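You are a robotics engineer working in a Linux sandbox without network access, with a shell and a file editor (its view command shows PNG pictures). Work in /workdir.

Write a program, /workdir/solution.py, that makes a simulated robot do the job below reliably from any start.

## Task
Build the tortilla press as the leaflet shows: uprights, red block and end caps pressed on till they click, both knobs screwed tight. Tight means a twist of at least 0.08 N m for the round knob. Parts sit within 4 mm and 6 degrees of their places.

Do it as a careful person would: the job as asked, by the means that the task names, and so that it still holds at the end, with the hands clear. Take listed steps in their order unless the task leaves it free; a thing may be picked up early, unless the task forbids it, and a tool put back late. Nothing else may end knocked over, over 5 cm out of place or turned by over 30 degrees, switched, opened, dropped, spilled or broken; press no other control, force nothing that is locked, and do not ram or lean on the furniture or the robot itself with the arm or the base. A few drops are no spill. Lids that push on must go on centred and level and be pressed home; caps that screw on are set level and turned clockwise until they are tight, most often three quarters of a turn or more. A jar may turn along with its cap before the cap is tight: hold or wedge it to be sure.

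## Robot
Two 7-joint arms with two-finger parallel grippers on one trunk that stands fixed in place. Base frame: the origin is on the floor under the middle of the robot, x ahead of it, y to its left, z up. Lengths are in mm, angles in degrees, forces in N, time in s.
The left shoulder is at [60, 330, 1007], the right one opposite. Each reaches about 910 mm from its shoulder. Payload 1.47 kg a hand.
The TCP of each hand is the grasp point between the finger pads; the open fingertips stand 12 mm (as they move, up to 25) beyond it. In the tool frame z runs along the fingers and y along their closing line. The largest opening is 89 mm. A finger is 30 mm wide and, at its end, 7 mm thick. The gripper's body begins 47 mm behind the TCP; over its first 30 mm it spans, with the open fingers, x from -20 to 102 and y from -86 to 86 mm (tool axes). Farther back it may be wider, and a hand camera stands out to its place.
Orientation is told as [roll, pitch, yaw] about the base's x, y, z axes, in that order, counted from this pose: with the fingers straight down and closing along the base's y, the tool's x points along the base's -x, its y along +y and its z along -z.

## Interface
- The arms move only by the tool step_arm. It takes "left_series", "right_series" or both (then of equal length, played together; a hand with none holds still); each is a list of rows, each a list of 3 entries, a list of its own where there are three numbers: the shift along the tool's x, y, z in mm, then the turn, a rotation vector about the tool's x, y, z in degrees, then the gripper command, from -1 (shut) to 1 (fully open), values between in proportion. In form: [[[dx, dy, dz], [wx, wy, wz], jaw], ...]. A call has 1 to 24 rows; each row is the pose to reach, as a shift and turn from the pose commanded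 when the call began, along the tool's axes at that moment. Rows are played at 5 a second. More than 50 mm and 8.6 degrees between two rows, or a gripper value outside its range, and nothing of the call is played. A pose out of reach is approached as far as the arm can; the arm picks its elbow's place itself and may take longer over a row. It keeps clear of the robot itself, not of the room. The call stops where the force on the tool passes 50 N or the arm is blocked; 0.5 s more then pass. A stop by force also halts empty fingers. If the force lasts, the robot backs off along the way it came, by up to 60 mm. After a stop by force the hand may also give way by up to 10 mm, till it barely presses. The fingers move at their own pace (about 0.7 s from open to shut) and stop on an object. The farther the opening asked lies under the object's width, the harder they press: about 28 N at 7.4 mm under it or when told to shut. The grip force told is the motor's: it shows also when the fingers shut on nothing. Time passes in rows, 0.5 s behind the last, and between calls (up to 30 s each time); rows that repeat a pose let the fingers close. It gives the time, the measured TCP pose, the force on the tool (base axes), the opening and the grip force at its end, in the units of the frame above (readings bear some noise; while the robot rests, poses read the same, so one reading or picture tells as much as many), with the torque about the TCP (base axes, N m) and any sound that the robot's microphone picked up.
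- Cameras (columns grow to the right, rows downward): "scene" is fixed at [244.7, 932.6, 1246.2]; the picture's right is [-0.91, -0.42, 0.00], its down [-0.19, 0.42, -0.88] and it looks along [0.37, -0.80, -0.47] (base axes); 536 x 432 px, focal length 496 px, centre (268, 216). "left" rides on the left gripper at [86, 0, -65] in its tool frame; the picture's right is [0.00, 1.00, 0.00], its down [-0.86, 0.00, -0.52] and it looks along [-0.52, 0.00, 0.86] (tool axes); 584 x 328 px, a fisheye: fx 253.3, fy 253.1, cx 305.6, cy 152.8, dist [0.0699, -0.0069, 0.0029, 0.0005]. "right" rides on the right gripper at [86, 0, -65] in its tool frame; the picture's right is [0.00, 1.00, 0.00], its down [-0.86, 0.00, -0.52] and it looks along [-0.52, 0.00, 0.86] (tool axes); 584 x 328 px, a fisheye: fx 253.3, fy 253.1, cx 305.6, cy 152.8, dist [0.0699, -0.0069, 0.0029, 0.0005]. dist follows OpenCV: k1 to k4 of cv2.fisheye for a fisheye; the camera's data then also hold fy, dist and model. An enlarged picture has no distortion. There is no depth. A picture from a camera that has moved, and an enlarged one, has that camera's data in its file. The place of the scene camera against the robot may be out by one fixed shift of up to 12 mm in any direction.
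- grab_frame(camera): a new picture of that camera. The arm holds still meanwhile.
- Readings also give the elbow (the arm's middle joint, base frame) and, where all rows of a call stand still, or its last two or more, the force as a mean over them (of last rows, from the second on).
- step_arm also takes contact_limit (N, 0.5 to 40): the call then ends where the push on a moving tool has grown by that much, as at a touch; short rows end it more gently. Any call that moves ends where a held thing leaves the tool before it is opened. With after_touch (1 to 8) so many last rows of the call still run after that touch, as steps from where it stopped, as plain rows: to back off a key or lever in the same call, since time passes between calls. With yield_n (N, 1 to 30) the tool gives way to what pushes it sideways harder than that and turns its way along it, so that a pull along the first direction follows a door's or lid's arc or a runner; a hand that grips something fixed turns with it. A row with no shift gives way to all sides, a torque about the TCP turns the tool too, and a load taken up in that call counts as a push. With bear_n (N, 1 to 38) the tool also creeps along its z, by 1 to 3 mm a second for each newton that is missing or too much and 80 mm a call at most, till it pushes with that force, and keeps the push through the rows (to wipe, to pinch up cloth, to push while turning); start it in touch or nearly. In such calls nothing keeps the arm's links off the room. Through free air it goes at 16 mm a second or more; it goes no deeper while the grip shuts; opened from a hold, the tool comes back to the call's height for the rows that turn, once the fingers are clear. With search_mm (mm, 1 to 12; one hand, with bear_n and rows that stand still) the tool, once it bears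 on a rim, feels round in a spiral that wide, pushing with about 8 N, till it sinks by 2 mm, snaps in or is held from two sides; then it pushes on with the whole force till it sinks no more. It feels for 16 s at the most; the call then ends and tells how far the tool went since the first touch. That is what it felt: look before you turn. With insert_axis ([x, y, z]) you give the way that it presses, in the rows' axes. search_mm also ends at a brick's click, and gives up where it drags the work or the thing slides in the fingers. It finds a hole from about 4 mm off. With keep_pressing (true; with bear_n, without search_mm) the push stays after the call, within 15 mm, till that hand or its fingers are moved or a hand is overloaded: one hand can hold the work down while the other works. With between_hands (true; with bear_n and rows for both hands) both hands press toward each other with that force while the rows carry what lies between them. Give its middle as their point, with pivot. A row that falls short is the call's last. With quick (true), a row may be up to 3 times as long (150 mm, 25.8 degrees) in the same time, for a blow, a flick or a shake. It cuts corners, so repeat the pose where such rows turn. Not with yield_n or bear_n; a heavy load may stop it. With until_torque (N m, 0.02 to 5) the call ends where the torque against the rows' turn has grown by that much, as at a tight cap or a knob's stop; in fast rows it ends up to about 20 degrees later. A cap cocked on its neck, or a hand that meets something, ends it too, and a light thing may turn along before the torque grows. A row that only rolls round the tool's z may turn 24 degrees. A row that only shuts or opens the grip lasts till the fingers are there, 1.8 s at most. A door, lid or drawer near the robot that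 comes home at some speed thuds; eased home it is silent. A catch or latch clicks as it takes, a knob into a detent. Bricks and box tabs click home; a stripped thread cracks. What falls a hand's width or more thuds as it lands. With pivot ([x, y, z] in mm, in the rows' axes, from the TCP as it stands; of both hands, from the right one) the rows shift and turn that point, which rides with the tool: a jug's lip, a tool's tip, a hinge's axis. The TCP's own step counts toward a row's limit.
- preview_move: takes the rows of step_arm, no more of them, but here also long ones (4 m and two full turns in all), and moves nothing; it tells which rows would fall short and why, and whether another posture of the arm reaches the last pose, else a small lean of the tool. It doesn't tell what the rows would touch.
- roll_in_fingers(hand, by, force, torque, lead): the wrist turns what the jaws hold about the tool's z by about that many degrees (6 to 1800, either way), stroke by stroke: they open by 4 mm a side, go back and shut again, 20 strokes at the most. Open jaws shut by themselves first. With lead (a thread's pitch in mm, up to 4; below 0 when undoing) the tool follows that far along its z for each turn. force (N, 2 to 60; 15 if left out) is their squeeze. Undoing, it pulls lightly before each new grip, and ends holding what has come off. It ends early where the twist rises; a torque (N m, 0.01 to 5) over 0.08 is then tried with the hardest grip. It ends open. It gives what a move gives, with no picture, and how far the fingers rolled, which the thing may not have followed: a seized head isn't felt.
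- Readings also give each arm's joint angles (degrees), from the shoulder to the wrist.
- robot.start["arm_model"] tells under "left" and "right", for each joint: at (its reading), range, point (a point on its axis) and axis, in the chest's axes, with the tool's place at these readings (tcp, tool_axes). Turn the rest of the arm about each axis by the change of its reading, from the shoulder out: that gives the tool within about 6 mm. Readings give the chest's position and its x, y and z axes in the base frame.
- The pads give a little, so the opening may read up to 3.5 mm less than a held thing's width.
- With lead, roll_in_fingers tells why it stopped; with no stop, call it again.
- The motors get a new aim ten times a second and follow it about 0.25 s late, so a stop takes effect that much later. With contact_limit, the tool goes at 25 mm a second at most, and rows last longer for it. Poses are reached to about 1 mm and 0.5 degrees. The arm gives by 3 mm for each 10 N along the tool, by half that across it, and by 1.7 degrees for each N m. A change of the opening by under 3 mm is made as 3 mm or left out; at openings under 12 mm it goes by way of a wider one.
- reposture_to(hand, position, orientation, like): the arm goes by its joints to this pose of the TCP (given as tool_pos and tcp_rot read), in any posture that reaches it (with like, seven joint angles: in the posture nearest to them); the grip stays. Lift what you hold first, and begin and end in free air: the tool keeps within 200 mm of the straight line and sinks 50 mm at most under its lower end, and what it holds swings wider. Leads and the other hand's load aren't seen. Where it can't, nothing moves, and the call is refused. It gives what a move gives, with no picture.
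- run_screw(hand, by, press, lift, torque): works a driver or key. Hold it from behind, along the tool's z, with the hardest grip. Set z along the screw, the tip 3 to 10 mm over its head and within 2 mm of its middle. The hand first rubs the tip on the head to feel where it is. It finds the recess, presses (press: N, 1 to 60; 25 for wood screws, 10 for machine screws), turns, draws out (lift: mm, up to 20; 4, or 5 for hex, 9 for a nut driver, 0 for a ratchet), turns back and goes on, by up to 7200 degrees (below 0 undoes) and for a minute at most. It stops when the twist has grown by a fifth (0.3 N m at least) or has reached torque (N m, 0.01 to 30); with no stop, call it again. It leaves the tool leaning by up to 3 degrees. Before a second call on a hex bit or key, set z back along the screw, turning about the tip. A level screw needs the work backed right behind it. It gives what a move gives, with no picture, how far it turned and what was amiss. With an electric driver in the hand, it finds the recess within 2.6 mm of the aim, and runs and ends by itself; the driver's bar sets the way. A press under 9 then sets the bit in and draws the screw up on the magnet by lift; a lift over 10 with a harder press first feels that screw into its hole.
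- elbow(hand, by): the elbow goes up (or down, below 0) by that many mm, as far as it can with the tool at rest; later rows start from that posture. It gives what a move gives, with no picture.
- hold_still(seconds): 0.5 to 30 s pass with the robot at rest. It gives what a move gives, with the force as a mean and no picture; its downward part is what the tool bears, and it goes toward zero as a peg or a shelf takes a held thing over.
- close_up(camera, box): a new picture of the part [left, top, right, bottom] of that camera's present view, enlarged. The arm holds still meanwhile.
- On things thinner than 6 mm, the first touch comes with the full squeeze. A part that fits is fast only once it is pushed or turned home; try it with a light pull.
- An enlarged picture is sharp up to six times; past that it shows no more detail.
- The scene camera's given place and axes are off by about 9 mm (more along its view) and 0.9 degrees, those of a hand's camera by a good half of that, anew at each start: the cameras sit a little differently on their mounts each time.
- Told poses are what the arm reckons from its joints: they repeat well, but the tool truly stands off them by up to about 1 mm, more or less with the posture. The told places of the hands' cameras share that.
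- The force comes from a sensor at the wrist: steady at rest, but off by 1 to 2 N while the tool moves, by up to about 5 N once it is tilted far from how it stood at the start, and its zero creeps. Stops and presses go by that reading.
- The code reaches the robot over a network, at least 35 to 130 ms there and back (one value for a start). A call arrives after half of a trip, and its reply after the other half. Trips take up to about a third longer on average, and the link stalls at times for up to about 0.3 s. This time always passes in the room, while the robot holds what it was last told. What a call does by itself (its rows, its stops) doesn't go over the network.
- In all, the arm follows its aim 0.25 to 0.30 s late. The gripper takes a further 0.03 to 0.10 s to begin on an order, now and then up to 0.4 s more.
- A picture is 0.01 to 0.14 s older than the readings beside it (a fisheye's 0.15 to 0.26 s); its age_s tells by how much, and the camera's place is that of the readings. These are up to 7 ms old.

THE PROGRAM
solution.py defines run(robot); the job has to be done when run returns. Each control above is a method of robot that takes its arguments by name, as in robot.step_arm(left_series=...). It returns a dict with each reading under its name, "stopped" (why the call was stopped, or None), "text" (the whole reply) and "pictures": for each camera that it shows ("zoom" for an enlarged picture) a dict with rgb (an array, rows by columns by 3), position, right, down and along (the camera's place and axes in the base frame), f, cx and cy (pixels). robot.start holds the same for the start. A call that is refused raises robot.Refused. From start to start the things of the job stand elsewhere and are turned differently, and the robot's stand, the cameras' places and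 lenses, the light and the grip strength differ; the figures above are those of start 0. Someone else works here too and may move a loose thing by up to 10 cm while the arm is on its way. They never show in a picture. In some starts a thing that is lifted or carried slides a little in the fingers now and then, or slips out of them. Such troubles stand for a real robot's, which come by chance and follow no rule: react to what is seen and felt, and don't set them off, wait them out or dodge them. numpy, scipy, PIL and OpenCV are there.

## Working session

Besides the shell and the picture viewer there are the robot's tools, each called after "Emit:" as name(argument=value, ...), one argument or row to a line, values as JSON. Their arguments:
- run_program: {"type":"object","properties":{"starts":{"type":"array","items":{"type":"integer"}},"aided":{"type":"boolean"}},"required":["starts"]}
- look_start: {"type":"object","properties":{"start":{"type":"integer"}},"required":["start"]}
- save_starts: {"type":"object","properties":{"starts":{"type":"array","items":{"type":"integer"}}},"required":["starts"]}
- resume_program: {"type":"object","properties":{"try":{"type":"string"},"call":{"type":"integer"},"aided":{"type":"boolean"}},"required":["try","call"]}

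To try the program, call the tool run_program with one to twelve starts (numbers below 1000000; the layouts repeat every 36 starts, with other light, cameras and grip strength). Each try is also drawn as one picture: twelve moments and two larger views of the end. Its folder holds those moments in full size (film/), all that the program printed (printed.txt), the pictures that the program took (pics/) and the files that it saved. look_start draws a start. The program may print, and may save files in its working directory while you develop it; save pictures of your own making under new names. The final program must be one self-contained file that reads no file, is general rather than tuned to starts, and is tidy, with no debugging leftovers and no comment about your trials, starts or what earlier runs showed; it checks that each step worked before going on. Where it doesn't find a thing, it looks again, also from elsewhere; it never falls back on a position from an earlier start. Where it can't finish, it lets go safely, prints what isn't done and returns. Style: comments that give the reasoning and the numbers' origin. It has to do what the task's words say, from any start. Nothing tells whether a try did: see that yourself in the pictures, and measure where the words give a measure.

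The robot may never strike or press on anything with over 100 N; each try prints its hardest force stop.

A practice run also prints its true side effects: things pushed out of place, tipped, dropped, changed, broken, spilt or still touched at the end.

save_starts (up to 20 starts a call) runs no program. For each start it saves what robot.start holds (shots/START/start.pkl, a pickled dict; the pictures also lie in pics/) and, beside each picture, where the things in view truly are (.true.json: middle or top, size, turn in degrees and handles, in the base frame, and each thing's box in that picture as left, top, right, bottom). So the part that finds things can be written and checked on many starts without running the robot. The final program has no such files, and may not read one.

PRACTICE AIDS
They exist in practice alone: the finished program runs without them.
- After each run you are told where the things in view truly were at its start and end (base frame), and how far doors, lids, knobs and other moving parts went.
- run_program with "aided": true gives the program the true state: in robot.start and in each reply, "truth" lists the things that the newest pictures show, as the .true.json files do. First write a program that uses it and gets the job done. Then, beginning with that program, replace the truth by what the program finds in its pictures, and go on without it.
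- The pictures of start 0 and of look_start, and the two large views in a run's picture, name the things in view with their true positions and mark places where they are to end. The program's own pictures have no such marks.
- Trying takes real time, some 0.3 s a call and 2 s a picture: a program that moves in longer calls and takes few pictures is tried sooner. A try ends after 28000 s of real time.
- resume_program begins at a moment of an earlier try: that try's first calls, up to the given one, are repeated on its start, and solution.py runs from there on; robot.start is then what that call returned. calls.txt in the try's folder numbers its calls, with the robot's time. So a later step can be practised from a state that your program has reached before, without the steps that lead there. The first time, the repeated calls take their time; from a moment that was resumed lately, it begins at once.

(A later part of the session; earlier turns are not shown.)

```bash
cd /workdir; sed -n 268,416p src/i_hands.py
```

```text
        arm.grip(0)
        log("  grip", arm.opening, plan.width, difference(there, tool))  # DEBUG
        if not -4.5 < arm.opening - plan.width < 2:
            arm.grip(plan.opening)
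            arm.move(tool @ back)
            raise Trouble(f"the fingers did not close on the {thing.shape.name}")
        # The pads centre and square the part; along them it stays where it lay.
        miss = (inv(tool) @ there)[:3, 3] * (1, 0, 1)
        arm.held, arm.in_hand, arm.width = thing, shifted(plan.in_hand, -miss), arm.opening
        arm.taken_from = T

    def let_go(self, arm):
        thing, arm.held = arm.held, None
        thing.sure = False
        arm.grip(arm.width + RELEASE_PLAY + 1.5)
        arm.move(arm.pose @ pose((0, 0, -APPROACH)), 12)
        return thing

    def best_twin(self, arm, goal):
        """Of the poses in which the held part looks the same at its goal, the one that suits the hand."""
        twins = np.array(arm.held.shape.twins)
        slack = Goal(goal.T, goal.way_in, goal.lean_limit + 15, goal.watch)
        costs = slack.costs(self.bench, arm, arm.held, (twins @ inv(arm.in_hand))[None], [arm.width])[0]
        tools = goal.T @ twins @ inv(arm.in_hand)
        turning = [gap(T, arm.pose)[1] / 200 for T in tools]
        return twins[np.argmin(np.minimum(costs, 50 + np.minimum(arm_cost(arm, tools), 50)) + turning)]

    def put_down(self, arm, goal):
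        T = goal.T @ self.best_twin(arm, goal)
        tool = T @ inv(arm.in_hand)
        self.go(arm, shifted(tool, 25 * Z), tool)
        if not arm.move(shifted(tool, 4 * Z), 2, contact_limit=3):
            arm.move(shifted(tool, -4 * Z), 0.7, contact_limit=2.5)
        log("  put down", difference(arm.pose, tool), arm.force)  # DEBUG
        self.let_go(arm).T = T

    def lay_aside(self, arm):
        """Puts the held part down on a free spot, whichever way up suits the hand. Large parts,
        and those that have to be taken just as they lay on their board, go back where they came from."""
        bench, shape = self.bench, arm.held.shape
        from_press = engaged(shape, inv(bench.press) @ arm.taken_from)
        if shape in (PLATE, LEVER, LONG_PIN, SHORT_PIN, CAP) and not from_press:
            return self.put_down(arm, Goal(arm.taken_from))
        tools = (np.array(shape.twins) @ inv(arm.in_hand))[None]
        places = [Goal(place.T, lean_limit=LEAN_LIMIT + 10) for place in stopovers(bench, arm.held)]
        self.put_down(arm, min(places, key=lambda place: place.costs(bench, arm, arm.held, tools, [arm.width]).min()))

    def shove(self, arm, thing, tool, shift, T):
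        """Pushes a thing along with shut fingertips. It weighs under 1 N, so 4 N mean that something is in the way."""
        arm.asked_opening, thing.sure = 0, False
        log("push", thing.shape.name, pp(tool), shift, pp(thing.T), pp(T))  # DEBUG
        self.go(arm, shifted(tool, 25 * Z), shifted(tool, shift))
        if not arm.move(tool, 3, contact_limit=4) and not arm.shift(shift, 4, contact_limit=4):
            thing.T = T
        log("  pushed", difference(arm.pose, shifted(tool, shift)))  # DEBUG
        arm.follow([shifted(arm.pose, up * Z - 4 * unit(shift)) for up in (2, 15, 40)])

    def take(self, shape, goal):
        """Gets a part of this shape into a hand, so that it can go to the goal. Returns the arm."""
        shun = []
        for tries in range(12):
            self.make_sure(shape)
            things = self.bench.loose(shape)
            plan = plan_move(self.bench, self.arms, things, goal, shun)
            # Where a push does not bring a part into reach, or nearly, a skewed grip has the first try.
            outlook, push = (np.inf, None) if plan or tries > 8 else plan_push(self.bench, self.arms, things)
            if plan is None and outlook > 103:
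                plan = plan_move(self.bench, self.arms, things, goal, shun, skews=SKEWS)
            if plan is None and push:
                self.shove(*push)
                continue
            if plan is None:
                for thing in things:
                    self.bench.dismiss(thing)
                raise Trouble(f"no hand can take the {shape.name}")
            log("plan", shape.name, plan.arm.side, plan.cost, pp(plan.thing.T @ plan.tool), plan.opening, plan.goal is goal or pp(plan.goal.T))  # DEBUG
            try:
                self.grasp(plan)
                plan.arm.follow([shifted(plan.arm.pose, up * Z) for up in (6, 12, 24, 45)])
                if plan.goal is goal:
                    return plan.arm
                self.put_down(plan.arm, plan.goal)
            except Trouble as trouble:
                log("TROUBLE", trouble)  # DEBUG
                if plan.arm.held:
                    raise
                shun.append(plan.thing.T @ plan.tool)
            plan.thing.sure = False
        raise Trouble(f"the {shape.name} cannot be taken as needed")

    def held_body(self, arm, slide=(0, 0, 0)):
        """The held part as a body. It can slide along the pads and turn on them: x, z and the angle."""
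        pads = pose((0, 0, tip_reach(arm.width) - 8))
        T = arm.pose @ pads @ pose((slide[0], 0, slide[1]), turn(Y, slide[2]))
        return Body([(arm.held.shape, inv(pads) @ arm.in_hand)], T, (2, 0.5, 2, 0.6, 3, 0.6),
                    self.bench.screens([arm.held], T[:3, 3]), T[:3, :3])

    def watch(self, arm, hosts, tool, spot, radius):
        """Takes the other hand to where its camera best adds to what this hand's own will see of the held part
        and the hosts, with the tool at a pose. Sides that have been tried for this seat count less.
        Tells whether there was such a place."""
        bodies = [self.held_body(arm), self.group(hosts, (1, 1, 1, 1, 1, 1))]
        bodies[0].T = tool @ inv(arm.pose) @ bodies[0].T
        bodies[1].screens = self.bench.screens(hosts + [arm.held], spot) + [(arm.held.shape, tool @ arm.in_hand)]

        def knowledge(eye, whole):
            hand = (hand_shape(arm.width, whole), tool)
            return np.linalg.inv(sum(body.doubt(eye, hand, spot, radius) for body in bodies))

        own, options = np.eye(6) / 9 + knowledge(apply(tool, CAMERA_MOUNT[:3, 3]), False), []
        distance = 200 + radius
        for bearing, slant in itertools.product(range(0, 360, 20), (50, 68)):
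            cost, T = self.viewpoint(arm.other, spot, distance, bearing, slant)
            if cost < 16:
                doubt = np.diag(np.linalg.inv(own + knowledge(apply(T, CAMERA_MOUNT[:3, 3]), True)))
                error = np.sqrt(doubt[:3].sum() + 0.15 * doubt[3:].sum())
                tried = sum(np.linalg.norm(T[:3, 3] - place) < 110 for place in self.watched)
                options.append((error + 0.03 * cost + 0.3 * tried, T))
        arm.other.asked_opening = FULL_OPENING
        for cost, T in sorted(options, key=lambda option: option[0])[:8:2]:
            log("  watch", cost, pp(T), np.sqrt(np.diag(np.linalg.inv(own))))  # DEBUG
            self.watched.append(T[:3, 3])
            with contextlib.suppress(Trouble):
                self.go(arm.other, T)
                return True
        log("  no watch")  # DEBUG
        return False

    def compare(self, arm, hosts, spot, radius, gripped, watched):
        """Measures the held part and the hosts together, in pictures from both hands that show both, so that the
        errors of cameras and arms cancel. gripped: how the part sat at first. Returns the hosts' press frame."""
        bench, shape = self.bench, arm.held.shape
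        aside, own = [arm.other.look(spot, radius)] if watched else [], [arm.look(spot, radius)]
        arm.in_hand = gripped
        tries = [self.held_body(arm, slide) for slide in itertools.product((0, -7, 7), (0, 7), (0, -12, 12))]
        for body in tries:
            fit_all([body], aside or own, (6, 3, 1.5))
        slid, part = max(tries, key=lambda body: body.score), self.held_body(arm)
        log("  slid", tries[0].score, slid.score, difference(slid.T, part.T))  # DEBUG
        part.T = tries[0].T
        if slid.score > tries[0].score + 0.08:
            part.T = part.start = slid.T
        host = self.group(hosts, (1.2, 1.2, 1.2, 0.2, 0.2, 0.4) if hosts == bench.frame else (2, 2, 1.2, 0.5, 0.5, 2))
        fit_all([part, host], aside + own, (5, 2.5, 1.2), each_shaky(aside, 1.3))
        in_hand = inv(arm.pose) @ part.T @ part.members[0][1]
        log("  compare", difference(in_hand, gripped), part.score, "host", difference(host.T, host.start), host.score)  # DEBUG
        overlay("compare " + shape.name, aside + own, [(s, body.T @ p) for body in (part, host) for s, p in body.members])  # DEBUG
        if host.score < 0.35:
            raise Trouble("the press is not where it was")
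```

```bash
cd /workdir; cat src/h_find.py
```

```text
# ----------------------------------------------------------------------------
# Finding things
# ----------------------------------------------------------------------------
CELL = 2.5          # mm; a template is forgiven about one cell
DIRECTIONS = 12     # of edges
SURE, LIKELY = 0.7, 0.5     # from near by, right poses are judged 0.75 to 0.95, wrong ones mostly under 0.65


class Chart:
    """What some pictures show of an area, as maps from above: edges by direction, and colours.
    There is a layer of maps for each height; on the right one all pictures agree."""

    def __init__(self, views, low, high, level):
        self.views, self.low, self.level, self.layers = views, vec(*low[:2]), level, {}
        self.size = tuple(np.ceil((vec(*high[:2]) - self.low) / CELL).astype(int))
        self.stacks = [self.flatten(view) for view in views]

    def flatten(self, view):
        """A picture's maps on the chart's own level; the last map tells where the picture shows anything."""
        fine = (2 * self.size[0], 2 * self.size[1])
        corners = np.float32([(0, 0), (100, 0), (100, 100), (0, 100)]) + np.float32(fine) / 2
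        places = np.c_[self.low + (corners - 0.5) * CELL / 2, np.full(4, self.level)]
        q = apply(inv(view.camera), places)
        H = cv2.getPerspectiveTransform(corners, np.float32(q[:, :2] / q[:, 2:] * view.focal + view.centre))

        def warp(image):
            return cv2.warpPerspective(image, H, fine, flags=cv2.INTER_LINEAR | cv2.WARP_INVERSE_MAP)

        shown = np.zeros(view.rgb.shape[:2], np.float32)
        shown[2:-2, 2:-2] = 1
        for corners in apply(view.tool, view.hands[0][0].corners).reshape(-1, 8, 3)[:-1]:
            cv2.fillConvexPoly(shown, cv2.convexHull(np.int32(view.project(corners))), 0)
        shown = cv2.erode(warp(shown), np.ones((7, 7), np.uint8))
        image = cv2.GaussianBlur(warp(view.blurred(1)), (0, 0), 0.7)
        slopes = [cv2.Sobel(image, -1, *order) / (8 * image + 160) for order in ((1, 0), (0, 1))]
        maps = []

        def add(fine_map):
            maps.append(np.uint8(255 * cv2.resize(fine_map * shown, self.size, interpolation=cv2.INTER_AREA) + 0.5))

        for a in np.radians(np.arange(DIRECTIONS) * 180 / DIRECTIONS):
            across = contrast(np.cos(a) * slopes[1] - np.sin(a) * slopes[0])
            along = contrast(np.cos(a) * slopes[0] + np.sin(a) * slopes[1])
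            edge = np.maximum(across - 2 * along, 0)
            edge = edge ** 2 / (edge ** 2 + 0.035 ** 2)
            add(cv2.GaussianBlur(cv2.dilate(edge, np.ones((3, 3), np.uint8)), (0, 0), 1))
        for k, name in enumerate(COLOURS):
            colour = warp(np.float32(view.colours[..., k]) / 255)
            add(cv2.dilate(colour, np.ones((3, 3), np.uint8)) if name in ("steel", "hole") else colour)
        add(1)
        return np.dstack(maps)

    def layer(self, z):
        """Seen from one eye, each other level is the chart's own, scaled about the point under the eye."""
        z = 4 * round(z / 4)
        if z not in self.layers:
            total = np.zeros(self.stacks[0].shape, np.uint16)
            for view, stack in zip(self.views, self.stacks):
                eye = view.camera[:3, 3]
                scale = (eye[2] - self.level) / max(eye[2] - z, 30)
                M = np.c_[scale * np.eye(2), (1 - scale) * ((eye[:2] - self.low) / CELL - 0.5)]
                total += cv2.warpAffine(stack, M, self.size, flags=cv2.INTER_LINEAR | cv2.WARP_INVERSE_MAP)
            # What no picture shows counts as a little evidence, so that a half hidden thing is still tried.
            maps = np.float32(total[..., :-1] + 8) / np.float32(total[..., -1:] + 26)
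            self.layers[z] = np.ascontiguousarray(255 * maps.transpose(2, 0, 1), np.uint8)
        return self.layers[z]

    def match(self, members, T):
        """For each cell, how well a group of shapes, posed as T but shifted there, agrees with the maps."""
        body, eye = Body(members, T, np.ones(6)), vec(0, 0, 1e5)
        points, along, weight = body.edges(eye)[:3]
        along = along @ T[:3, :3].T
        channels = np.round(heading(along.T) * DIRECTIONS / 180).astype(int) % DIRECTIONS
        every = len(points) // 70 + 1
        marks = [(points[::every], channels[::every], 0.6 * weight[::every] / weight[::every].sum())]
        spots = body.spots(eye)[::len(members) // 3 + 1]
        marks += [(spots[:, :3], DIRECTIONS + spots[:, 3].astype(int), 0.4 * spots[:, 4] / spots[:, 4].sum())]
        total = np.zeros(self.size[::-1], np.uint16)
        width, height = self.size
        for points, channels, weights in marks:
            points = apply(T, points)
            cells = np.round(points[:, :2] / CELL).astype(int)
            for (i, j), z, channel, w in zip(cells, points[:, 2], channels, weights):
                if abs(i) < width and abs(j) < height:
                    part = self.layer(z)[channel, max(j, 0):height + min(j, 0), max(i, 0):width + min(i, 0)]
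                    weight = np.uint16(round(200 * w))
                    total[max(-j, 0):height - max(j, 0), max(-i, 0):width - max(i, 0)] += part * weight
        return total / np.float32(200 * 255)

    def guesses(self, shape, up, floors, count, yaws=(0, 360), members=None):
        """The best few poses of a shape with a given side up, on any of the floors; alone, or with other members."""
        span = 360 / len(shape.twins) if abs(up[2]) > 0.99 else 360
        step = min(15, np.degrees(1.8 * CELL / shape.radius))
        poses = [resting(shape, up, yaw, vec(0, 0, floor)) for floor in floors
                 for yaw in np.arange(yaws[0], min(yaws[1], yaws[0] + span), step)]
        best, which = np.zeros(self.size[::-1], np.float32), np.zeros(self.size[::-1], int)
        for k, T in enumerate(poses):
            score = self.match(members or alone(shape), T)
            which[score > best] = k
            best = np.maximum(best, score)
        found = []
        for _ in range(count):
            j, i = np.unravel_index(best.argmax(), best.shape)
            found.append((best[j, i], shifted(poses[which[j, i]], np.r_[self.low + CELL * vec(i + 0.5, j + 0.5), 0])))
            cv2.circle(best, (int(i), int(j)), int(np.clip(0.5 * shape.radius, 10, 30) / CELL), 0, -1)
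        return found


def colour_share(shape, T, views, screens):
    """How well the pictures show the shape's colours on it, and its own colour nowhere just outside it; 0 to 1."""
    on, off = [], []
    for view in views:
        eye = apply(inv(T), view.camera[:3, 3])

        def seen(points, colours, weights):
            shown = view.shows(apply(T, points), 2, screens)
            u, v = np.round(view.project(apply(T, points[shown]))).astype(int).T
            return np.c_[view.colours[v, u, colours[shown].astype(int)] / 255, weights[shown]]

        spots = shape.seen_spots(eye)
        on.append(seen(spots[:, :3], spots[:, 3], spots[:, 4]))
        points, along = shape.edges(eye)[:2]
        across = 3 * unit(np.cross(along, eye - points))
        beside = np.r_[points + across, points - across]
        beside = beside[~shape.hides(2 * beside - eye, eye, 2)]
        off.append(seen(beside, np.full(len(beside), COLOURS.index(shape.colour)), np.ones(len(beside))))
    on, off = (rows[:, 0] @ rows[:, 1] / max(rows[:, 1].sum(), 1) for rows in map(np.concatenate, (on, off)))
    return on - off * (shape.colour in ("brown", "red", "black", "yellow"))


def judge(bench, thing, T, views, spread=(5, 5, 4, 8, 8, 6), spans=(6, 3, 1.5)):
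    """Fits the thing from the guess T. Returns how good the result is, up to 1, and the pose."""
    shape, screens = thing.shape, bench.screens([thing], apply(T, thing.shape.middle))
    if shape is LEAFLET:    # its edges tell little about its height and slope
        spread = (8, 8, 0.5, 0.2, 0.2, 4)
    edges, T = fit(alone(shape), T, views, spread, spans, screens)
    quality = 0.7 * edges + 0.3 * colour_share(shape, T, views, screens)
    if shape.holds and not engaged(shape, inv(bench.press) @ T):
        # It can neither float nor lie inside something else. The boards' frames are hollow, so they may be entered.
        outline = apply(T, np.r_[shape.corners, shape.samples[::2, :3], shape.core])
        sunk = -bench.room(outline, [thing] + bench.every(*FLAT_THINGS)).min()
        quality -= 0.06 * (max(sunk - 2.5, 0) + max(bench.room(outline, [thing]).min() - 4, 0))
        # A part that no picture shows whole is easily made up of other things' edges, or of the leaflet's print.
        leaflets = [(LEAFLET, leaflet.T) for leaflet in bench.every(LEAFLET)]
        quality -= 0.3 * (1 - np.any([view.shows(outline, 3, leaflets) for view in views], 0).mean())
    return quality, T


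def engaged(shape, T, seats=None):
    """Whether a part at T in the press frame is at one of its seats, or well on its way into it."""
    low, high = (-shape.corners[:, 2].max() + 3, 3) if shape in (LONG_PIN, SHORT_PIN) else (-3, ENTRY[shape] - 2)
    twist = 50 if shape in (LONG_PIN, SHORT_PIN, CAP) else 15
    return any(np.linalg.norm(local[:2, 3]) < 4 + 0.05 * shape.radius and low < local[2, 3] < high
               and angle(local[:3, 2], Z) < 10 and min(gap(local, twin)[1] for twin in shape.twins) < twist
               for local in (inv(seat) @ T for seat in seats or SEATS[shape]))


def variants(shape, T):
    """Poses that look much like T from above: propped up on an edge or a frame, or slid along its length."""
    middle = apply(T, shape.middle)
    long = T[:3, np.argmax(np.ptp(shape.corners, axis=0))]
    long = unit(long * (1, 1, 0)) if abs(long[2]) < 0.7 else T[:3, 0]
    turns = [turn(long, roll) for roll in (-28, -14, 14, 28)] + [turn(np.cross(Z, long), pitch) for pitch in (-8, 8)]
    if shape.radius > 100:
        turns = [turn(long, roll) for roll in (-18, -6, 6, 18)] + [turn(np.cross(Z, long), pitch) for pitch in (-4, 4)]
    return [pose(middle, R) @ pose(-middle) @ T for R in turns] + [shifted(T, by * long) for by in (-10, 10)]


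def settle(bench, thing, T, views):
    """Judges a guess and its variants, and returns the best."""
    middle = apply(T, thing.shape.middle)
    views = sorted((view for view in views if view.shows(apply(T, thing.shape.samples[:, :3])).mean() > 0.15),
                   key=lambda view: np.linalg.norm(view.camera[:3, 3] - middle) / view.focal ** 0.3)[:4]
    if not views:
        return 0.0, T
    best = judge(bench, thing, T, views)
    if thing.shape.holds and best[0] > 0.35:
        for _ in range(2):
            middle = apply(best[1], thing.shape.middle)
            flipped = pose(middle, turn(Z, 180)) @ pose(-middle) @ best[1]
            tries = [flipped] + variants(thing.shape, best[1])
            better = best_of(judge(bench, thing, guess, views) for guess in tries)
            if better[0] < best[0] + 0.01:
                break
            best = better
    return best


def distinct(T, others):
    """Whether a part at T would be none of the other parts of its shape."""
    return all(other.shape.distance(apply(inv(other.T) @ T, other.shape.core)).min() > 1 for other in others)


def candidates(bench, chart, thing, count, floors, yaws=(0, 360)):
    """Judged poses for a thing in the chart, the best first; enough of them to hold count things."""
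    shape = thing.shape
    known = [other for other in bench.every(shape) if other is not thing and (other.sure or other.seat is not None)]
    guesses = [guess for up in [*shape.rests, *shape.perches]
               for guess in chart.guesses(shape, up, floors, count + 2, yaws)]
    guesses.sort(key=lambda guess: -guess[0])
    results = [settle(bench, thing, T, chart.views) for score, T in guesses[:4 * count + 4]
               if score > 0.65 * guesses[0][0]]
    log("search", shape.name, [(round(float(g[0]), 2), round(float(r[0]), 2)) for g, r in zip(guesses, results)])  # DEBUG
    return sorted(((quality, T) for quality, T in results if distinct(T, known)), key=lambda result: -result[0])


def search(bench, chart, shape, count, floors):
    """Adds up to count things of a shape that the chart shows to the bench."""
    found = []
    for quality, T in candidates(bench, chart, Thing(shape, None), count, floors):
        phantom = any(kind is shape and np.linalg.norm(apply(T, shape.middle) - place) < 15
                      for kind, place in bench.phantoms)
        if quality > LIKELY and len(found) < count and distinct(T, found) and not phantom:
            found.append(Thing(shape, T))
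            found[-1].quality = quality  # DEBUG
    bench.things += found


def find_furniture(bench, chart):
    """Adds the leaflet and the two boards to the bench. All three face the robot."""
    def options(shape):
        results = candidates(bench, chart, Thing(shape, None), 1, [bench.table], (-30, 30))
        return [(quality, [Thing(shape, T)]) for quality, T in results if quality > 0.35] + [(0, [])]

    # The boards differ only in their fittings, so they are told apart as a pair.
    pairs = [(q + r, a + b) for (q, a), (r, b) in itertools.product(options(PLATE_BOARD), options(LEVER_BOARD))
             if not (a and b and gap(a[0].T, b[0].T)[0] < 230)]
    bench.things += best_of(pairs)[1] + options(LEAFLET)[0][1]


def find_clutter(bench, chart):
    """Marks the gloves and cloths that lie about, by their strong colours."""
    maps = chart.layer(bench.table + 40)
    gaudy = cv2.blur(np.maximum(*(maps[DIRECTIONS + COLOURS.index(name)] for name in ("gaudy", "red"))), (12, 12))
    cells = np.argwhere(gaudy[::12, ::12] > 110)[:, ::-1]
    spots = np.c_[chart.low + CELL * 12 * cells, np.full(len(cells), bench.table)]
    bench.things += [Thing(CLUTTER, pose(spot)) for spot in spots[bench.room(spots + 10 * Z, table=False) > 35]]


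def base_in(view):
    """The judged pose of the base in a picture. Its white disc, 136 mm across, tells how far below it lies."""
    r, _, b = view.blurred(1).transpose(2, 0, 1) + 1
    eye, best = view.camera[:3, 3], (0.0, None)
    tried = []
    for limit in np.arange(0.1, 0.45, 0.04):    # the camera's cast is not known yet
        mask = cv2.morphologyEx(np.uint8(((r - b) / r < limit) & (r > 70)), cv2.MORPH_OPEN, np.ones((5, 5), np.uint8))
        for outline in cv2.findContours(mask, cv2.RETR_LIST, cv2.CHAIN_APPROX_NONE)[0]:
            rays = np.c_[(outline[:, 0] - view.centre) / view.focal, np.ones(len(outline))] @ view.camera[:3, :3].T
            if len(outline) < 120 or rays[:, 2].max() > -0.2:
                continue
            rim = rays[:, :2] / -rays[:, 2:]    # on a level 1 mm under the camera
            centre, radius = cv2.minEnclosingCircle(np.float32(rim))
            middle = eye + 68 / radius * vec(*centre, -1)
            round_share = (np.linalg.norm(rim - centre, axis=1) > 0.93 * radius).mean()
            fresh = all(np.linalg.norm(middle - other) > 15 for other in tried)
            if round_share > 0.5 and 150 < 68 / radius < 700 and fresh:
                tried.append(middle)
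                poses = [pose(middle, turn(Z, yaw)) for yaw in range(0, 180, 4)]
                T = best_of(fit(alone(BASE), T, [view], (3, 3, 8, 0.1, 0.1, 3), (7, 3)) for T in poses)[1]
                ends = [T, T @ pose(rotation=turn(Z, 180))]
                best = best_of([best] + [fit(alone(BASE), T, [view], (3, 3, 8, 1, 1, 2), (5, 2.5)) for T in ends])
    return best


def mount_from(views, near, guess):
    """The base's score and pose, and the camera's error on its mount, from views of the base. These alone leave
    a shift of up to 3 mm that a small turn makes up for; near views of the hand's own fingertips settle that."""
    def refit(shift, T):
        error = pose(shift)
        far, close = ([copy.copy(view) for view in group] for group in (views, near))
        for view in far + close:
            view.camera = view.camera @ error
        base, mount = Body(alone(BASE), T, (20, 20, 10, 0.1, 0.1, 5)), [(far + close, (5, 5, 12, 1, 1, 1))]
        tips = [Body(alone(FINGERTIPS), view.tool, (0.2, 0.2, 0.2, 0.1, 0.1, 0.1), views=[view]) for view in close]
        error = error @ fit_all([base], far, (12, 8, 5, 2.5), mount)[0]
        error = error @ fit_all([base, *tips], far, (9, 5, 2.5, 1.5), mount + each_shaky(far, 0.6))[0]
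        return base.score, base.T, error

    # Camera and guess may be off by the width of a mortise, which would mislead the fit. So it begins from the disc:
    # the base's middle has to be the same in all views, once each camera is shifted by the same error.
    found = [(view.camera[:3, :3], T[:3, 3]) for view, (score, T) in zip(views, map(base_in, views)) if score > 0.55]
    rows = [np.c_[-R, AXES] for R, _ in found] + [0.1 * np.eye(6)]
    values = [middle for _, middle in found] + [0 * Z, 0.1 * guess[:3, 3]]
    start = np.linalg.lstsq(np.vstack(rows), np.concatenate(values), rcond=None)[0]
    # The base's ends differ only in the spacing of the mortises.
    ends = [pose(start[3:], guess[:3, :3] @ turn(Z, half_turn)) for half_turn in (0, 180)]
    return best_of(refit(start[:3] + (0, aside, 0), T) for T in ends for aside in (0, -6, 6))
```

```bash
cd /workdir; cat src/d_vision.py; cat dev/t_k26b.py; cat dev/pics.py dev/sheet.py
```

```text
# ----------------------------------------------------------------------------
# Pictures, and fitting a shape's edges to them
# ----------------------------------------------------------------------------
class View:
    """An enlarged picture of a hand's camera: a plain pinhole picture."""

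    def __init__(self, picture, arm):
        self.arm, self.opening = arm, arm.opening  # DEBUG
        self.arm, self.tool = arm, arm.pose
        self.hands = [(hand_shape(arm.opening), arm.pose), (hand_shape(arm.other.opening, True), arm.other.pose)]
        axes = np.array([picture["right"], picture["down"], picture["along"]], float).T
        self.camera = pose(picture["position"], Rotation.from_matrix(axes).as_matrix()) @ arm.mount_error
        self.told = self.camera @ inv(arm.mount_error)  # DEBUG
        self.focal, self.centre = picture["f"], vec(picture["cx"], picture["cy"]) - 0.5
        self.rgb = np.asarray(picture["rgb"])
        self.size = vec(*self.rgb.shape[1::-1])

    def project(self, points):
        q = apply(inv(self.camera), points)
        return q[..., :2] / np.maximum(q[..., 2:], 1) * self.focal + self.centre

    def shows(self, points, border=3, screens=()):
        """Which points are in the picture and behind neither a hand nor one of the screens."""
        uv, eye = self.project(points), self.camera[:3, 3]
        seen = ((uv > border) & (uv < self.size - 1 - border)).all(1)
        seen[seen] = in_sight(points[seen], eye, self.hands, 1.5) & in_sight(points[seen], eye, screens)
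        return seen

    def blurred(self, sigma):
        return blur(self, round(2 * np.log2(sigma)))

    def colours(self):
        """How well each pixel matches each of COLOURS, 0 to 255. The camera's cast is taken out with the
        white of the base's disc, and brightness is told against the wood in the picture. The hue, from
        red (0) to yellow (1), stays the same under the white sheen that glossy faces take on."""
        r, g, b = (self.blurred(1) / self.arm.white).transpose(2, 0, 1) + 1
        hue, vivid = (g - b) / np.maximum(r - b, 3), (r - b) / r
        wood = ramp(hue, 0.4, 0.47) * ramp(vivid, 0.12, 0.22)
        bright = r / (np.median(r[wood > 0.8]) if (wood > 0.8).mean() > 0.03 else 125)
        hole_width = 2 * int(0.04 * self.focal) + 1     # a 12 mm hole, from 150 mm or farther
        around = cv2.morphologyEx(r, cv2.MORPH_CLOSE, np.ones((hole_width, hole_width), np.uint8))
        pale = ramp(vivid, 0.22, 0.12) * ramp(bright, 0.42, 0.6)
        maps = {"wood": wood * ramp(vivid, 0.56, 0.46) * ramp(bright, 0.6, 0.85),
                "yellow": ramp(hue, 0.54, 0.59) * ramp(vivid, 0.33, 0.42),
                "brown": ramp(hue, 0.47, 0.41) * ramp(bright, 0.95, 0.75) * ramp(vivid, 0.02, 0.12)
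                         * np.maximum(ramp(hue, 0.12, 0.2), ramp(vivid, 0.5, 0.35)),
                "red": ramp(hue, 0.24, 0.16) * ramp(vivid, 0.25, 0.42) * ramp(bright, 0.3, 0.5),
                "black": ramp(vivid, 0.25, 0.14) * ramp(bright, 0.6, 0.42),
                "pale": pale, "steel": ramp(vivid, 0.26, 0.14),
                "hole": ramp(r / around, 0.8, 0.55), "gaudy": ramp(vivid, 0.6, 0.68), "tinted": wood}
        return (255 * np.dstack([maps[name] for name in COLOURS])).astype(np.uint8)


@functools.lru_cache(12)     # a fit takes three degrees of blur, from up to four pictures
def blur(view, level):
    return cv2.GaussianBlur(view.rgb.astype(np.float32), (0, 0), 2 ** (level / 2))


def in_sight(points, eye, screens, grow=-0.3):
    """Which points have none of the screens, each a shape and its pose, between them and the eye."""
    seen = np.ones(len(points), bool)
    for shape, T in screens:
        back = inv(T)
        seen[seen] = ~shape.hides(apply(back, points[seen]), apply(back, eye), grow)
    return seen


def ramp(x, nought, one):
    return np.clip((x - nought) / (one - nought), 0, 1)


def sample(image, uv):
    uv = np.clip(uv, -1e4, 1e4).astype(np.float32)
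    return cv2.remap(image, uv[..., 0], uv[..., 1], cv2.INTER_LINEAR, borderMode=cv2.BORDER_REPLICATE)


def contrast(slope):
    """The strength of a relative change of colour. Shadows change only the brightness, so hue counts more."""
    bright = slope.mean(-1, keepdims=True)
    return np.sqrt(bright[..., 0] ** 2 + 4 * ((slope - bright) ** 2).sum(-1))


class Body:
    """A rigid group of (shape, place) that is to be fitted. Its pose T may be off by spread: three lengths
    and three angles, along and about the given axes. screens: what may stand before it.
    views: pictures of its own, in place of the common ones."""

    def __init__(self, members, T, spread, screens=(), axes=AXES, views=()):
        self.members, self.start, self.T, self.screens, self.views = members, T, T, list(screens), views
        both = block_diag(axes, axes)
        self.prior = both @ np.diag(1 / np.square(spread)) @ both.T
        self.score = 0.0    # the share of its visible edges that were found, 0 to 1

    def edges(self, eye):
        """What an eye sees of its edges, in its own frame: points, directions, weights, kinds and second normals."""
        placed, columns = [(shape, self.T @ place) for shape, place in self.members], []
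        for k, (shape, place) in enumerate(self.members):
            points, along, weight, kind, inward = shape.edges(apply(inv(placed[k][1]), eye))
            seen = in_sight(apply(placed[k][1], points), eye, self.screens + placed[:k] + placed[k + 1:])
            R = place[:3, :3].T
            columns.append([c[seen] for c in (apply(place, points), along @ R, weight, kind, inward @ R)])
        return [np.concatenate(c) for c in zip(*columns)]

    def spots(self, eye):
        """What an eye sees of its coloured spots, in its own frame: points, colours and weights."""
        placed, rows = [(shape, self.T @ place) for shape, place in self.members], []
        for k, (shape, place) in enumerate(self.members):
            spots = shape.seen_spots(apply(inv(placed[k][1]), eye))
            spots = spots[in_sight(apply(placed[k][1], spots[:, :3]), eye, placed[:k] + placed[k + 1:])]
            rows.append(np.c_[apply(place, spots[:, :3]), spots[:, 3:5]])
        return np.concatenate(rows)

    def doubt(self, eye, hand, origin, radius):
        """The covariance of its pose at the origin that a picture of the edges round there would leave.
        Faults of the shapes do not average out, so a picture is taken as 12 readings of 0.3 mm."""
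        points, along, weight = self.edges(eye)[:3]
        points, along = apply(self.T, points), along @ self.T[:3, :3].T
        weight = weight * (np.linalg.norm(np.cross(points - origin, unit(eye - origin)), axis=1) < radius)
        weight *= in_sight(points, eye, [hand], 1.5)
        across = unit(np.cross(along, eye - points))
        J = np.c_[across, np.radians(np.cross(points - origin, across))]
        return np.linalg.inv(J.T @ (J * weight[:, None]) * 12 / max(weight.sum(), 40) / 0.3 ** 2 + np.eye(6) / 100)


class Crossings:
    """What a picture shows across each visible edge sample of a body, within span mm."""

    def __init__(self, view, body, span):
        self.view, self.body, T = view, body, body.T
        columns = body.edges(view.camera[:3, 3])
        seen = view.shows(apply(T, columns[0]), 4)
        self.points, along, self.weight, kind, inward = (c[seen] for c in columns)
        if not len(self.points):
            return
        self.scale = view.focal / max(np.median(apply(inv(view.camera) @ T, self.points)[:, 2]), 60)
        step = max(1.0, span * self.scale / 9)
        count = min(9, np.ceil(span * self.scale) + 2)
        self.steps = step * np.arange(-count, count + 1)
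        self.uv = view.project(apply(T, self.points))
        tangent = unit(view.project(apply(T, self.points + along)) - self.uv)
        self.normal = np.c_[-tangent[:, 1], tangent[:, 0]]
        image = view.blurred(max(0.8, 0.6 * step))
        across = np.r_[self.steps[0] - step, self.steps, self.steps[-1] + step]
        line = self.uv[:, None] + across[None, :, None] * self.normal[:, None]
        colours = np.mean([sample(image, line + k * tangent[:, None]) for k in (-3, -1.5, 0, 1.5, 3)], 0)
        slope = (colours[:, 2:] - colours[:, :-2]) / (colours[:, 2:] + colours[:, :-2] + 40)
        strength = contrast(slope)
        # A shiny rod has bright streaks of its own, so only its change from grey to wood counts.
        strength[kind == METAL] = 1.5 * np.abs(slope[..., 0] - slope[..., 2])[kind == METAL]
        darker = np.sign(((view.project(apply(T, self.points + unit(inward))) - self.uv) * self.normal).sum(1))
        strength[(kind == HOLE)[:, None] & (slope.mean(-1) * darker[:, None] > 0)] *= 0.2
        before, after = np.roll(strength, 1, 1), np.roll(strength, -1, 1)
        is_peak = (strength >= before) & (strength > after)
        is_peak[:, [0, -1]] = False
        bend = np.minimum(before + after - 2 * strength, -1e-9)
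        self.peaks = self.steps + step * np.clip(0.5 * (before - after) / bend, -1, 1)
        # Grain and noise give about 0.01, the faintest true edges 0.02, dark parts 0.1 and more.
        share = strength / strength.max(1, keepdims=True).clip(1e-6)
        self.merit = is_peak * strength ** 2 / (strength ** 2 + 0.025 ** 2) * (0.6 + 0.4 * share)

    def match(self, spread):
        """For each sample, the way in mm to the best edge within about spread mm, and that edge's merit."""
        now = ((self.view.project(apply(self.body.T, self.points)) - self.uv) * self.normal).sum(1)
        ways = (self.peaks - now[:, None]) / self.scale
        merit = self.merit * np.exp(-0.5 * (ways / max(spread, 1 / self.scale)) ** 2)
        rows, best = np.arange(len(now)), merit.argmax(1)
        return ways[rows, best], merit[rows, best]

    def slopes(self):
        """How each sample moves across its edge with a nudge of the body, and with one of the camera."""
        camera, T = self.view.camera, self.body.T
        world = apply(T, self.points)
        q = apply(inv(camera), world)
        g = np.c_[self.normal, -(self.normal * q[:, :2]).sum(1) / q[:, 2]] * self.view.focal / self.scale / q[:, 2:]
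        outer = g @ camera[:3, :3].T
        return np.c_[outer, np.radians(np.cross(world - T[:3, 3], outer))], -np.c_[g, np.radians(np.cross(q, g))]


def fit_all(bodies, views, spans, shaky=()):
    """Moves the bodies till their edges lie on those in the views, looking within ever smaller spans.
    shaky: pairs of some views and a spread by which their camera may be off its told pose, the same in all of them;
    it is moved too. Returns those moves, in the cameras' axes."""
    priors = [body.prior for body in bodies] + [np.diag(1 / np.square(spread)) for _, spread in shaky]
    moves = [np.eye(4) for _ in shaky]
    for span in spans:
        sets = [Crossings(view, body, span) for body in bodies for view in body.views or views]
        sets = [c for c in sets if len(c.points) > 5]
        for share in (0.6, 0.45, 0.3, 0.3):
            H = block_diag(*priors)
            b = -H @ np.ravel([difference(body.T, body.start) for body in bodies]
                              + [difference(T, np.eye(4)) for T in moves])
            for c in sets:
                way, merit = c.match(share * span)
                # Errors of neighbouring samples go together: a picture is worth about 40 readings of 0.25 mm.
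                w = c.weight * merit / (1 + (way / (0.3 * span)) ** 2) * min(1, 40 / c.weight.sum()) / 0.25 ** 2
                by_body, by_camera = c.slopes()
                J = np.hstack([by_body * (c.body is body) for body in bodies]
                              + [by_camera * (c.view in group) for group, _ in shaky])
                H, b = H + J.T @ (J * w[:, None]), b + J.T @ (w * way)
            steps = np.linalg.solve(H, b).reshape(-1, 6)
            for body, step in zip(bodies, steps):
                body.T = nudged(body.T, step)
            for k, step in enumerate(steps[len(bodies):]):
                moves[k] = moves[k] @ nudged(np.eye(4), step)
                for view in shaky[k][0]:
                    view.camera = view.camera @ nudged(np.eye(4), step)
    for body in bodies:
        own = [c for c in sets if c.body is body]
        body.score = sum(c.weight @ c.match(0.5 * spans[-1])[1] for c in own) / max(sum(c.weight.sum() for c in own), 1)
    return moves


def each_shaky(views, mm=1.0):
    """An arm stands about 1 mm and 0.2 degrees off its told pose, differently in each posture."""
    return [([view], (mm, mm, mm, 0.2, 0.2, 0.2)) for view in views]


def fit(members, T, views, spread, spans=(6, 3, 1.5), screens=()):
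    """Fits one body. Returns its score and its pose."""
    body = Body(members, T, spread, screens)
    fit_all([body], views, spans)
    return body.score, body.T


def best_of(results):
    return max(results, key=lambda result: result[0])


def alone(shape):
    return [(shape, np.eye(4))]
exec(open('/workdir/dev/lib.py').read())
import json
link,bench=offline('dev/cp_0245_k26.json'); arm=link.arms[0]
def view(n):
    f=f'/workdir/runs/039_start26/pics/{n}_zoom.png'; j=json.load(open(f[:-4]+'.json'))
    told=pose(j['position'],Rotation.from_matrix(np.array([j['right'],j['down'],j['along']]).T).as_matrix()); T=told@inv(CAMERA_MOUNT)
    link.last=dict(link.last); link.last.update({'left_tool_pos':T[:3,3],'left_tcp_rot':Rotation.from_matrix(T[:3,:3]@DOWN).as_euler('xyz',degrees=True)})
    return View(dict(j,rgb=cv2.imread(f)[...,::-1].copy()),arm)
V=[view(n) for n in (268,276,285,290)]; H=[view(n) for n in (295,299)]
b=Builder(link,bench); thing=bench.every(KNOB)[1]; middle=thing.middle; reach=KNOB.radius+30
for perches in ([],[Y],[Y,turn(X,-107)@Z]):
    KNOB.perches=perches; print('perches',len(perches))
    for n in (2,3,4):
        views=V[:n]; chart=Chart(views,middle-reach,middle+reach,middle[2])
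        q,T=best_of([settle(bench,thing,thing.T,views)]+candidates(bench,chart,thing,1,b.floors(middle)))
        print(n,round(q,2),fmt(apply(T,KNOB.middle)),'axis',fmt(100*T[:3,2]))
    overlay('/tmp/kb%d.jpg'%len(perches),V,[(KNOB,T)],0.6)
    spots=np.array([np.r_[middle[:2]+d,750] for d in ((-40,70),(60,-70))])
    chart=Chart(H,spots.min(0)-240,spots.max(0)+(330,240,0),760)
    bench.things.remove(thing)
    print('hunt',[(round(q,2),fmt(apply(T,KNOB.middle))) for q,T in candidates(bench,chart,Thing(KNOB,None),1,b.floors(middle))[:3]])
    bench.things.append(thing)
"""pics.py RUN START FROM TO: aim points of the close-ups between two times"""
import glob, json, sys, numpy as np
d=f'/workdir/runs/{sys.argv[1]}_start{sys.argv[2]}'
rows=[l.split() for l in open(d+'/calls.txt')]
cu=[r for r in rows if r[3]=='close_up']
files=sorted(glob.glob(d+'/pics/*zoom*.png'), key=lambda f:int(f.split('/')[-1].split('_')[0]))
for r,f in zip(cu,files):
    if float(sys.argv[3])<float(r[1])<float(sys.argv[4]):
        j=json.load(open(f[:-4]+'.json'))
        p=np.array(j['position']); a=np.array(j['along'])+np.array(j['right'])*(292-j['cx'])/j['f']+np.array(j['down'])*(292-j['cy'])/j['f']; q=p+a*(785-p[2])/a[2]
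        print(f"#{r[0]} {float(r[1]):.0f}s p{f.split('/')[-1][:-9]} {q[0]:.0f},{q[1]:.0f} f{j['f']:.0f}",end=' | ')
print()
"""sheet.py RUN START size n1 n2 ...: contact sheet of close-ups -> /tmp/sheet.png"""
import sys
from PIL import Image, ImageDraw
S=int(sys.argv[3]); ns=sys.argv[4:]; C=min(len(ns),1800//S); W=Image.new('RGB',(C*S,-(-len(ns)//C)*S))
for k,n in enumerate(ns):
    im=Image.open(f'/workdir/runs/{sys.argv[1]}_start{sys.argv[2]}/pics/{int(n):03d}_zoom.png').resize((S,S),Image.LANCZOS); ImageDraw.Draw(im).text((4,4),n,fill=(0,255,255))
    W.paste(im,(S*(k%C),S*(k//C)))
W.save('/tmp/sheet.png')
```

```bash
cd /workdir; cat runs/040_start62/printed.txt | cut -c1-200 | head -30; ls runs/040_start62 runs/040_start62/pics | head -20; grep -n "KNOB" src/c_parts.py; sed -n '/^KNOB/,/^[A-Z]/p' src/c_parts.py
```

```text
the plate's knob: the knob is not on its stud
the plate's knob: the left hand finds no way to its place
the plate's knob: the knob is not on its stud
the plate's knob: a knob is nowhere to be seen
the plate's knob: the left camera cannot get a view
the plate's knob: a knob is nowhere to be seen
the plate's knob: a knob is nowhere to be seen
the plate's knob: the left camera cannot get a view
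the plate's knob: a knob is nowhere to be seen
Not done: the plate's knob, the lever's knob, setting plate and lever straight
runs/040_start62:
calls.txt
film
film.png
pics
printed.txt
solution.py

runs/040_start62/pics:
000_left.json
000_left.png
000_right.json
000_right.png
000_scene.json
000_scene.png
001_zoom.json
001_zoom.png
002_zoom.json
002_zoom.png
009_zoom.json
159:BASE, PLATE, LEVER, BLOCK, CAP, KNOB = make_base(), make_plate(), make_lever(), make_block(), make_cap(), make_knob()
167:KIT = {PLATE: 1, LEVER: 1, LONG_PIN: 1, SHORT_PIN: 1, POST: 2, CHEEK: 2, BLOCK: 1, KNOB: 2, CAP: 2}    # largest first
180:         KNOB: [pose((45, -53, 14)), pose((HINGE_X - 112.5 - 110.3, 0, LEVER_HINGE_Z + 13))]}
183:ENTRY = {CHEEK: MORTISE_DEPTH, POST: MORTISE_DEPTH, PLATE: 32, LEVER: 32, BLOCK: 13, CAP: 12, KNOB: 11}
```

```bash
cd /workdir; python3 dev/sheet.py 040 62 440 1334 1335 1349 1352 1372 1376 1485 1512; awk '{print}' runs/040_start62/calls.txt | wc -l; ls runs/040_start62/pics | awk -F_ '$1>1300 && $1<1530' | grep png | tr '\n' ' '
```

```text
3038
1301_zoom.png 1305_zoom.png 1310_zoom.png 1315_zoom.png 1319_zoom.png 1329_zoom.png 1330_zoom.png 1334_zoom.png 1335_zoom.png 1349_zoom.png 1352_zoom.png 1358_zoom.png 1362_zoom.png 1367_zoom.png 1372_zoom.png 1376_zoom.png 1384_zoom.png 1388_zoom.png 1406_zoom.png 1411_zoom.png 1423_zoom.png 1427_zoom.png 1438_zoom.png 1439_zoom.png 1462_zoom.png 1466_zoom.png 1471_zoom.png 1479_zoom.png 1480_zoom.png 1484_zoom.png 1485_zoom.png 1489_zoom.png 1490_zoom.png 1498_zoom.png 1499_zoom.png 1512_zoom.png 1515_zoom.png 1521_zoom.png 1525_zoom.png 
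```

View /tmp/sheet.png

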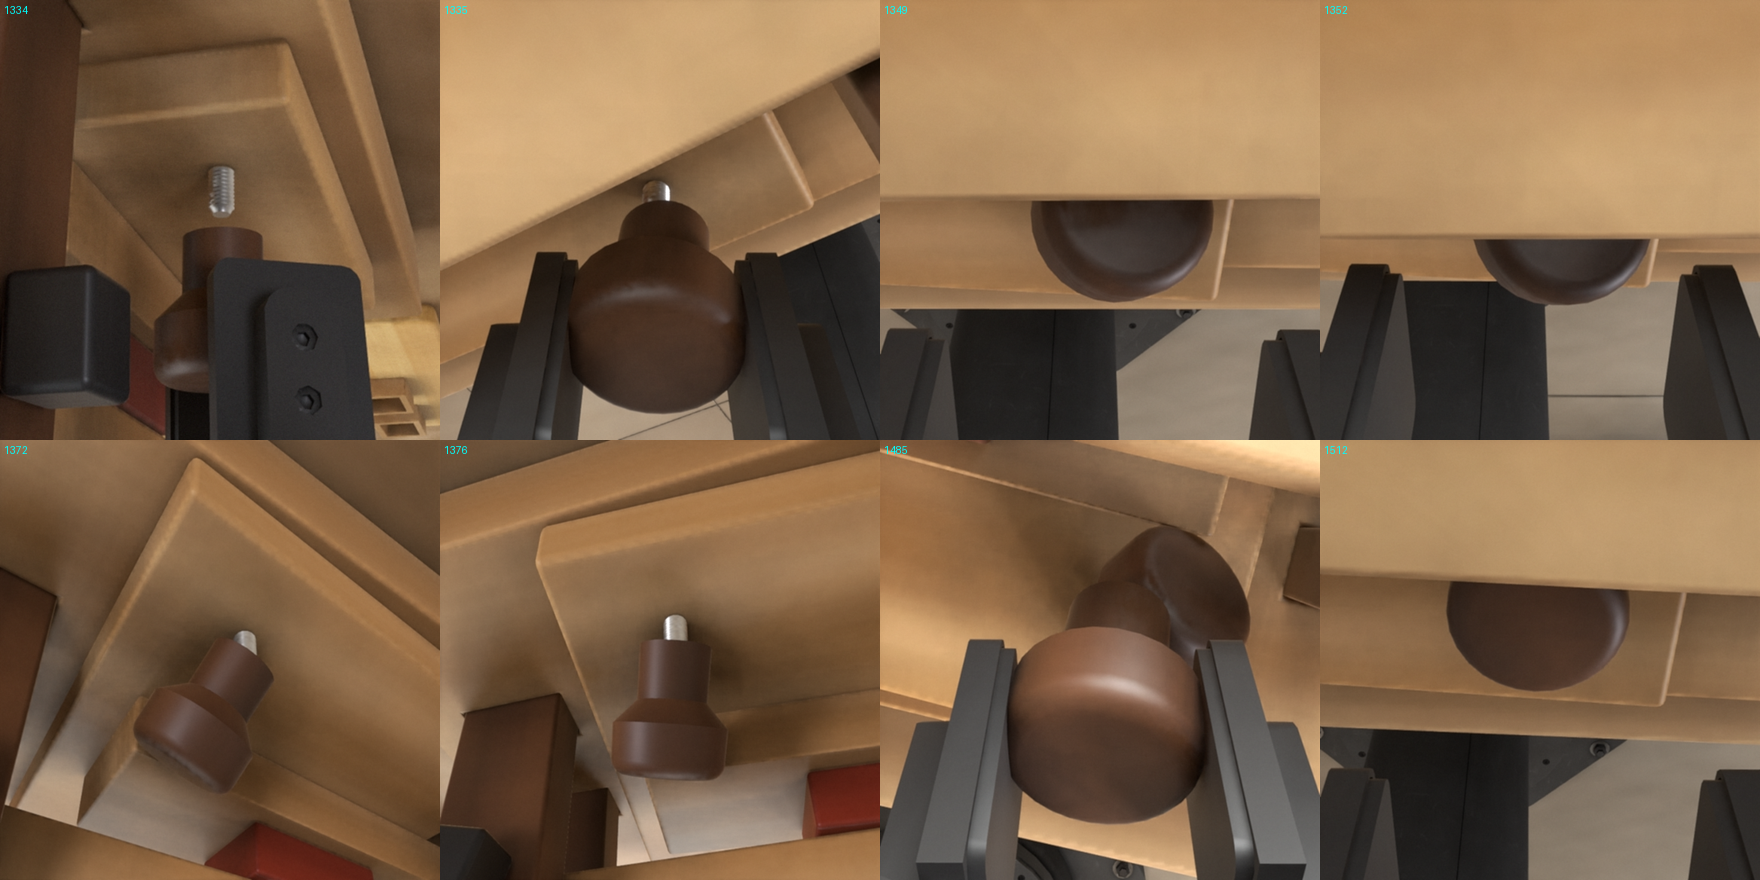

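```bash
cd /workdir; sed -n '/^def make_knob/,/^def /p' src/c_parts.py; sed -n 159,200p src/c_parts.py; grep -n "close_up\|step_arm\|roll" runs/040_start62/calls.txt | sed -n '1,3p'; python3 dev/pics.py 040 62 0 99999 | tr '|' '\n' | awk '{p=$3; sub("p","",p); if (p+0>1325 && p+0<1380) print}'
```

```text
def make_knob():
    """Origin at the mouth of its thread. On its side it leans on head and foot, 17 degrees off level;
    with its neck on a board's edge, about as much the other way."""
    s = Shape("knob", 2)
    s.rod(0, 0, 0, 15, 9, colour="brown")
    s.rod(0, 0, 19, 30, 15, colour="brown")
    s.rods[-1] = (vec(0, 0, 24.5), 15, 7.5)     # the solid head includes its cone and its rounded top
    s.ring(vec(0, 0, 0), -Z, 9)
    s.ring(vec(0, 0, 19), -Z, 15)
    s.ring(vec(0, 0, 32), Z, 15, rounding=3)
    s.hole(vec(0, 0, 0), -Z, 3.3, 0.5)
    s.spot("brown", vec(0, 0, 32), Z, 4)
    # Held with a corner of the pads, it can be taken and laid down by a hand that leans far.
    holds = [(X, width, [vec(0, y, z) for y in (0, -9, 9)]) for width, z in ((30, 25), (18, 7))]
    return kit_part(s, "brown", 24, [Z, -Z, turn(X, -73) @ Z], holds, 10, [turn(X, -107) @ Z])


def make_board(name, fittings):
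BASE, PLATE, LEVER, BLOCK, CAP, KNOB = make_base(), make_plate(), make_lever(), make_block(), make_cap(), make_knob()
CHEEK = make_upright("cheek", 68, PLATE_HINGE_Z)
POST = make_upright("post", 112, LEVER_HINGE_Z)
LONG_PIN, SHORT_PIN = make_pin("long pin", 94), make_pin("short pin", 80)
PLATE_BOARD = make_board("plate board", [(-125, 5, 28, 45, 10), (-125, 75, 28, 45, 10), (90, -87, 56, 32, 16)])
LEVER_BOARD = make_board("lever board", [(130, 88, 28, 45, 10), (130, 19, 28, 45, 10),
                                         (27, 88, 7, 28, 5), (26, 34, 7, 28, 5)])

KIT = {PLATE: 1, LEVER: 1, LONG_PIN: 1, SHORT_PIN: 1, POST: 2, CHEEK: 2, BLOCK: 1, KNOB: 2, CAP: 2}    # largest first

# Where each part belongs, in the press frame.
ALONG_PIN = turn(X, -90)
SEATS = {CHEEK: [pose((-HINGE_X, y, 34 - MORTISE_DEPTH)) for y in (CHEEK_Y, -CHEEK_Y)],
         POST: [pose((HINGE_X, y, 56 - MORTISE_DEPTH)) for y in (POST_Y, -POST_Y)],
         PLATE: [pose()],
         LONG_PIN: [pose((-HINGE_X, -CHEEK_Y - 9, PLATE_HINGE_Z), ALONG_PIN)],
         BLOCK: [pose((-15, 0, 38))],
         LEVER: [pose((HINGE_X - 112.5, 0, LEVER_HINGE_Z))],
         SHORT_PIN: [pose((HINGE_X, -POST_Y - 9, LEVER_HINGE_Z), ALONG_PIN)],
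         CAP: [pose((HINGE_X, POST_Y + 9, LEVER_HINGE_Z), ALONG_PIN),
               pose((-HINGE_X, CHEEK_Y + 9, PLATE_HINGE_Z), ALONG_PIN)],
         KNOB: [pose((45, -53, 14)), pose((HINGE_X - 112.5 - 110.3, 0, LEVER_HINGE_Z + 13))]}
HINGES = {PLATE: vec(-HINGE_X, 0, PLATE_HINGE_Z), LEVER: vec(112.5, 0, 0)}     # in their own frames
# How far from its seat each part begins to enter; the pins do so by their length.
ENTRY = {CHEEK: MORTISE_DEPTH, POST: MORTISE_DEPTH, PLATE: 32, LEVER: 32, BLOCK: 13, CAP: 12, KNOB: 11}


# ----------------------------------------------------------------------------
# The hand, in the tool frame, measured on pictures from the other hand
# ----------------------------------------------------------------------------
CAMERA_MOUNT = pose((86, 0, -65), np.array([Y, unit(vec(-0.855, 0, -0.519)), unit(vec(-0.519, 0, 0.855))]).T)
FULL_OPENING = 88.8


def tip_reach(opening):
    """How far the fingertips stand beyond the TCP: they swing on 55 mm links."""
    return np.sqrt(55 ** 2 - (opening / 2 - 8.9) ** 2) - 30


def knuckle(opening):
    """(y, z) of the outer corner of a finger's linkage."""
    table = (0, 22, 53, 89)
1:1 0.1 s close_up
2:2 1.0 s close_up
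4:4 5.7 s step_arm
 #1264 1946s p1329 543,90 f959 
 #1265 1946s p1330 480,-52 f605 
 #1269 1949s p1334 516,-11 f1454 
 #1270 1949s p1335 491,-58 f820 
 #1283 1973s p1349 491,-63 f1144 
 #1286 1975s p1352 488,-64 f1009 
 #1292 1984s p1358 547,-18 f493 
 #1296 1986s p1362 573,-1 f517 
 #1301 1994s p1367 542,-8 f500 
 #1306 2002s p1372 506,-58 f689 
 #1310 2006s p1376 508,-63 f677 
```

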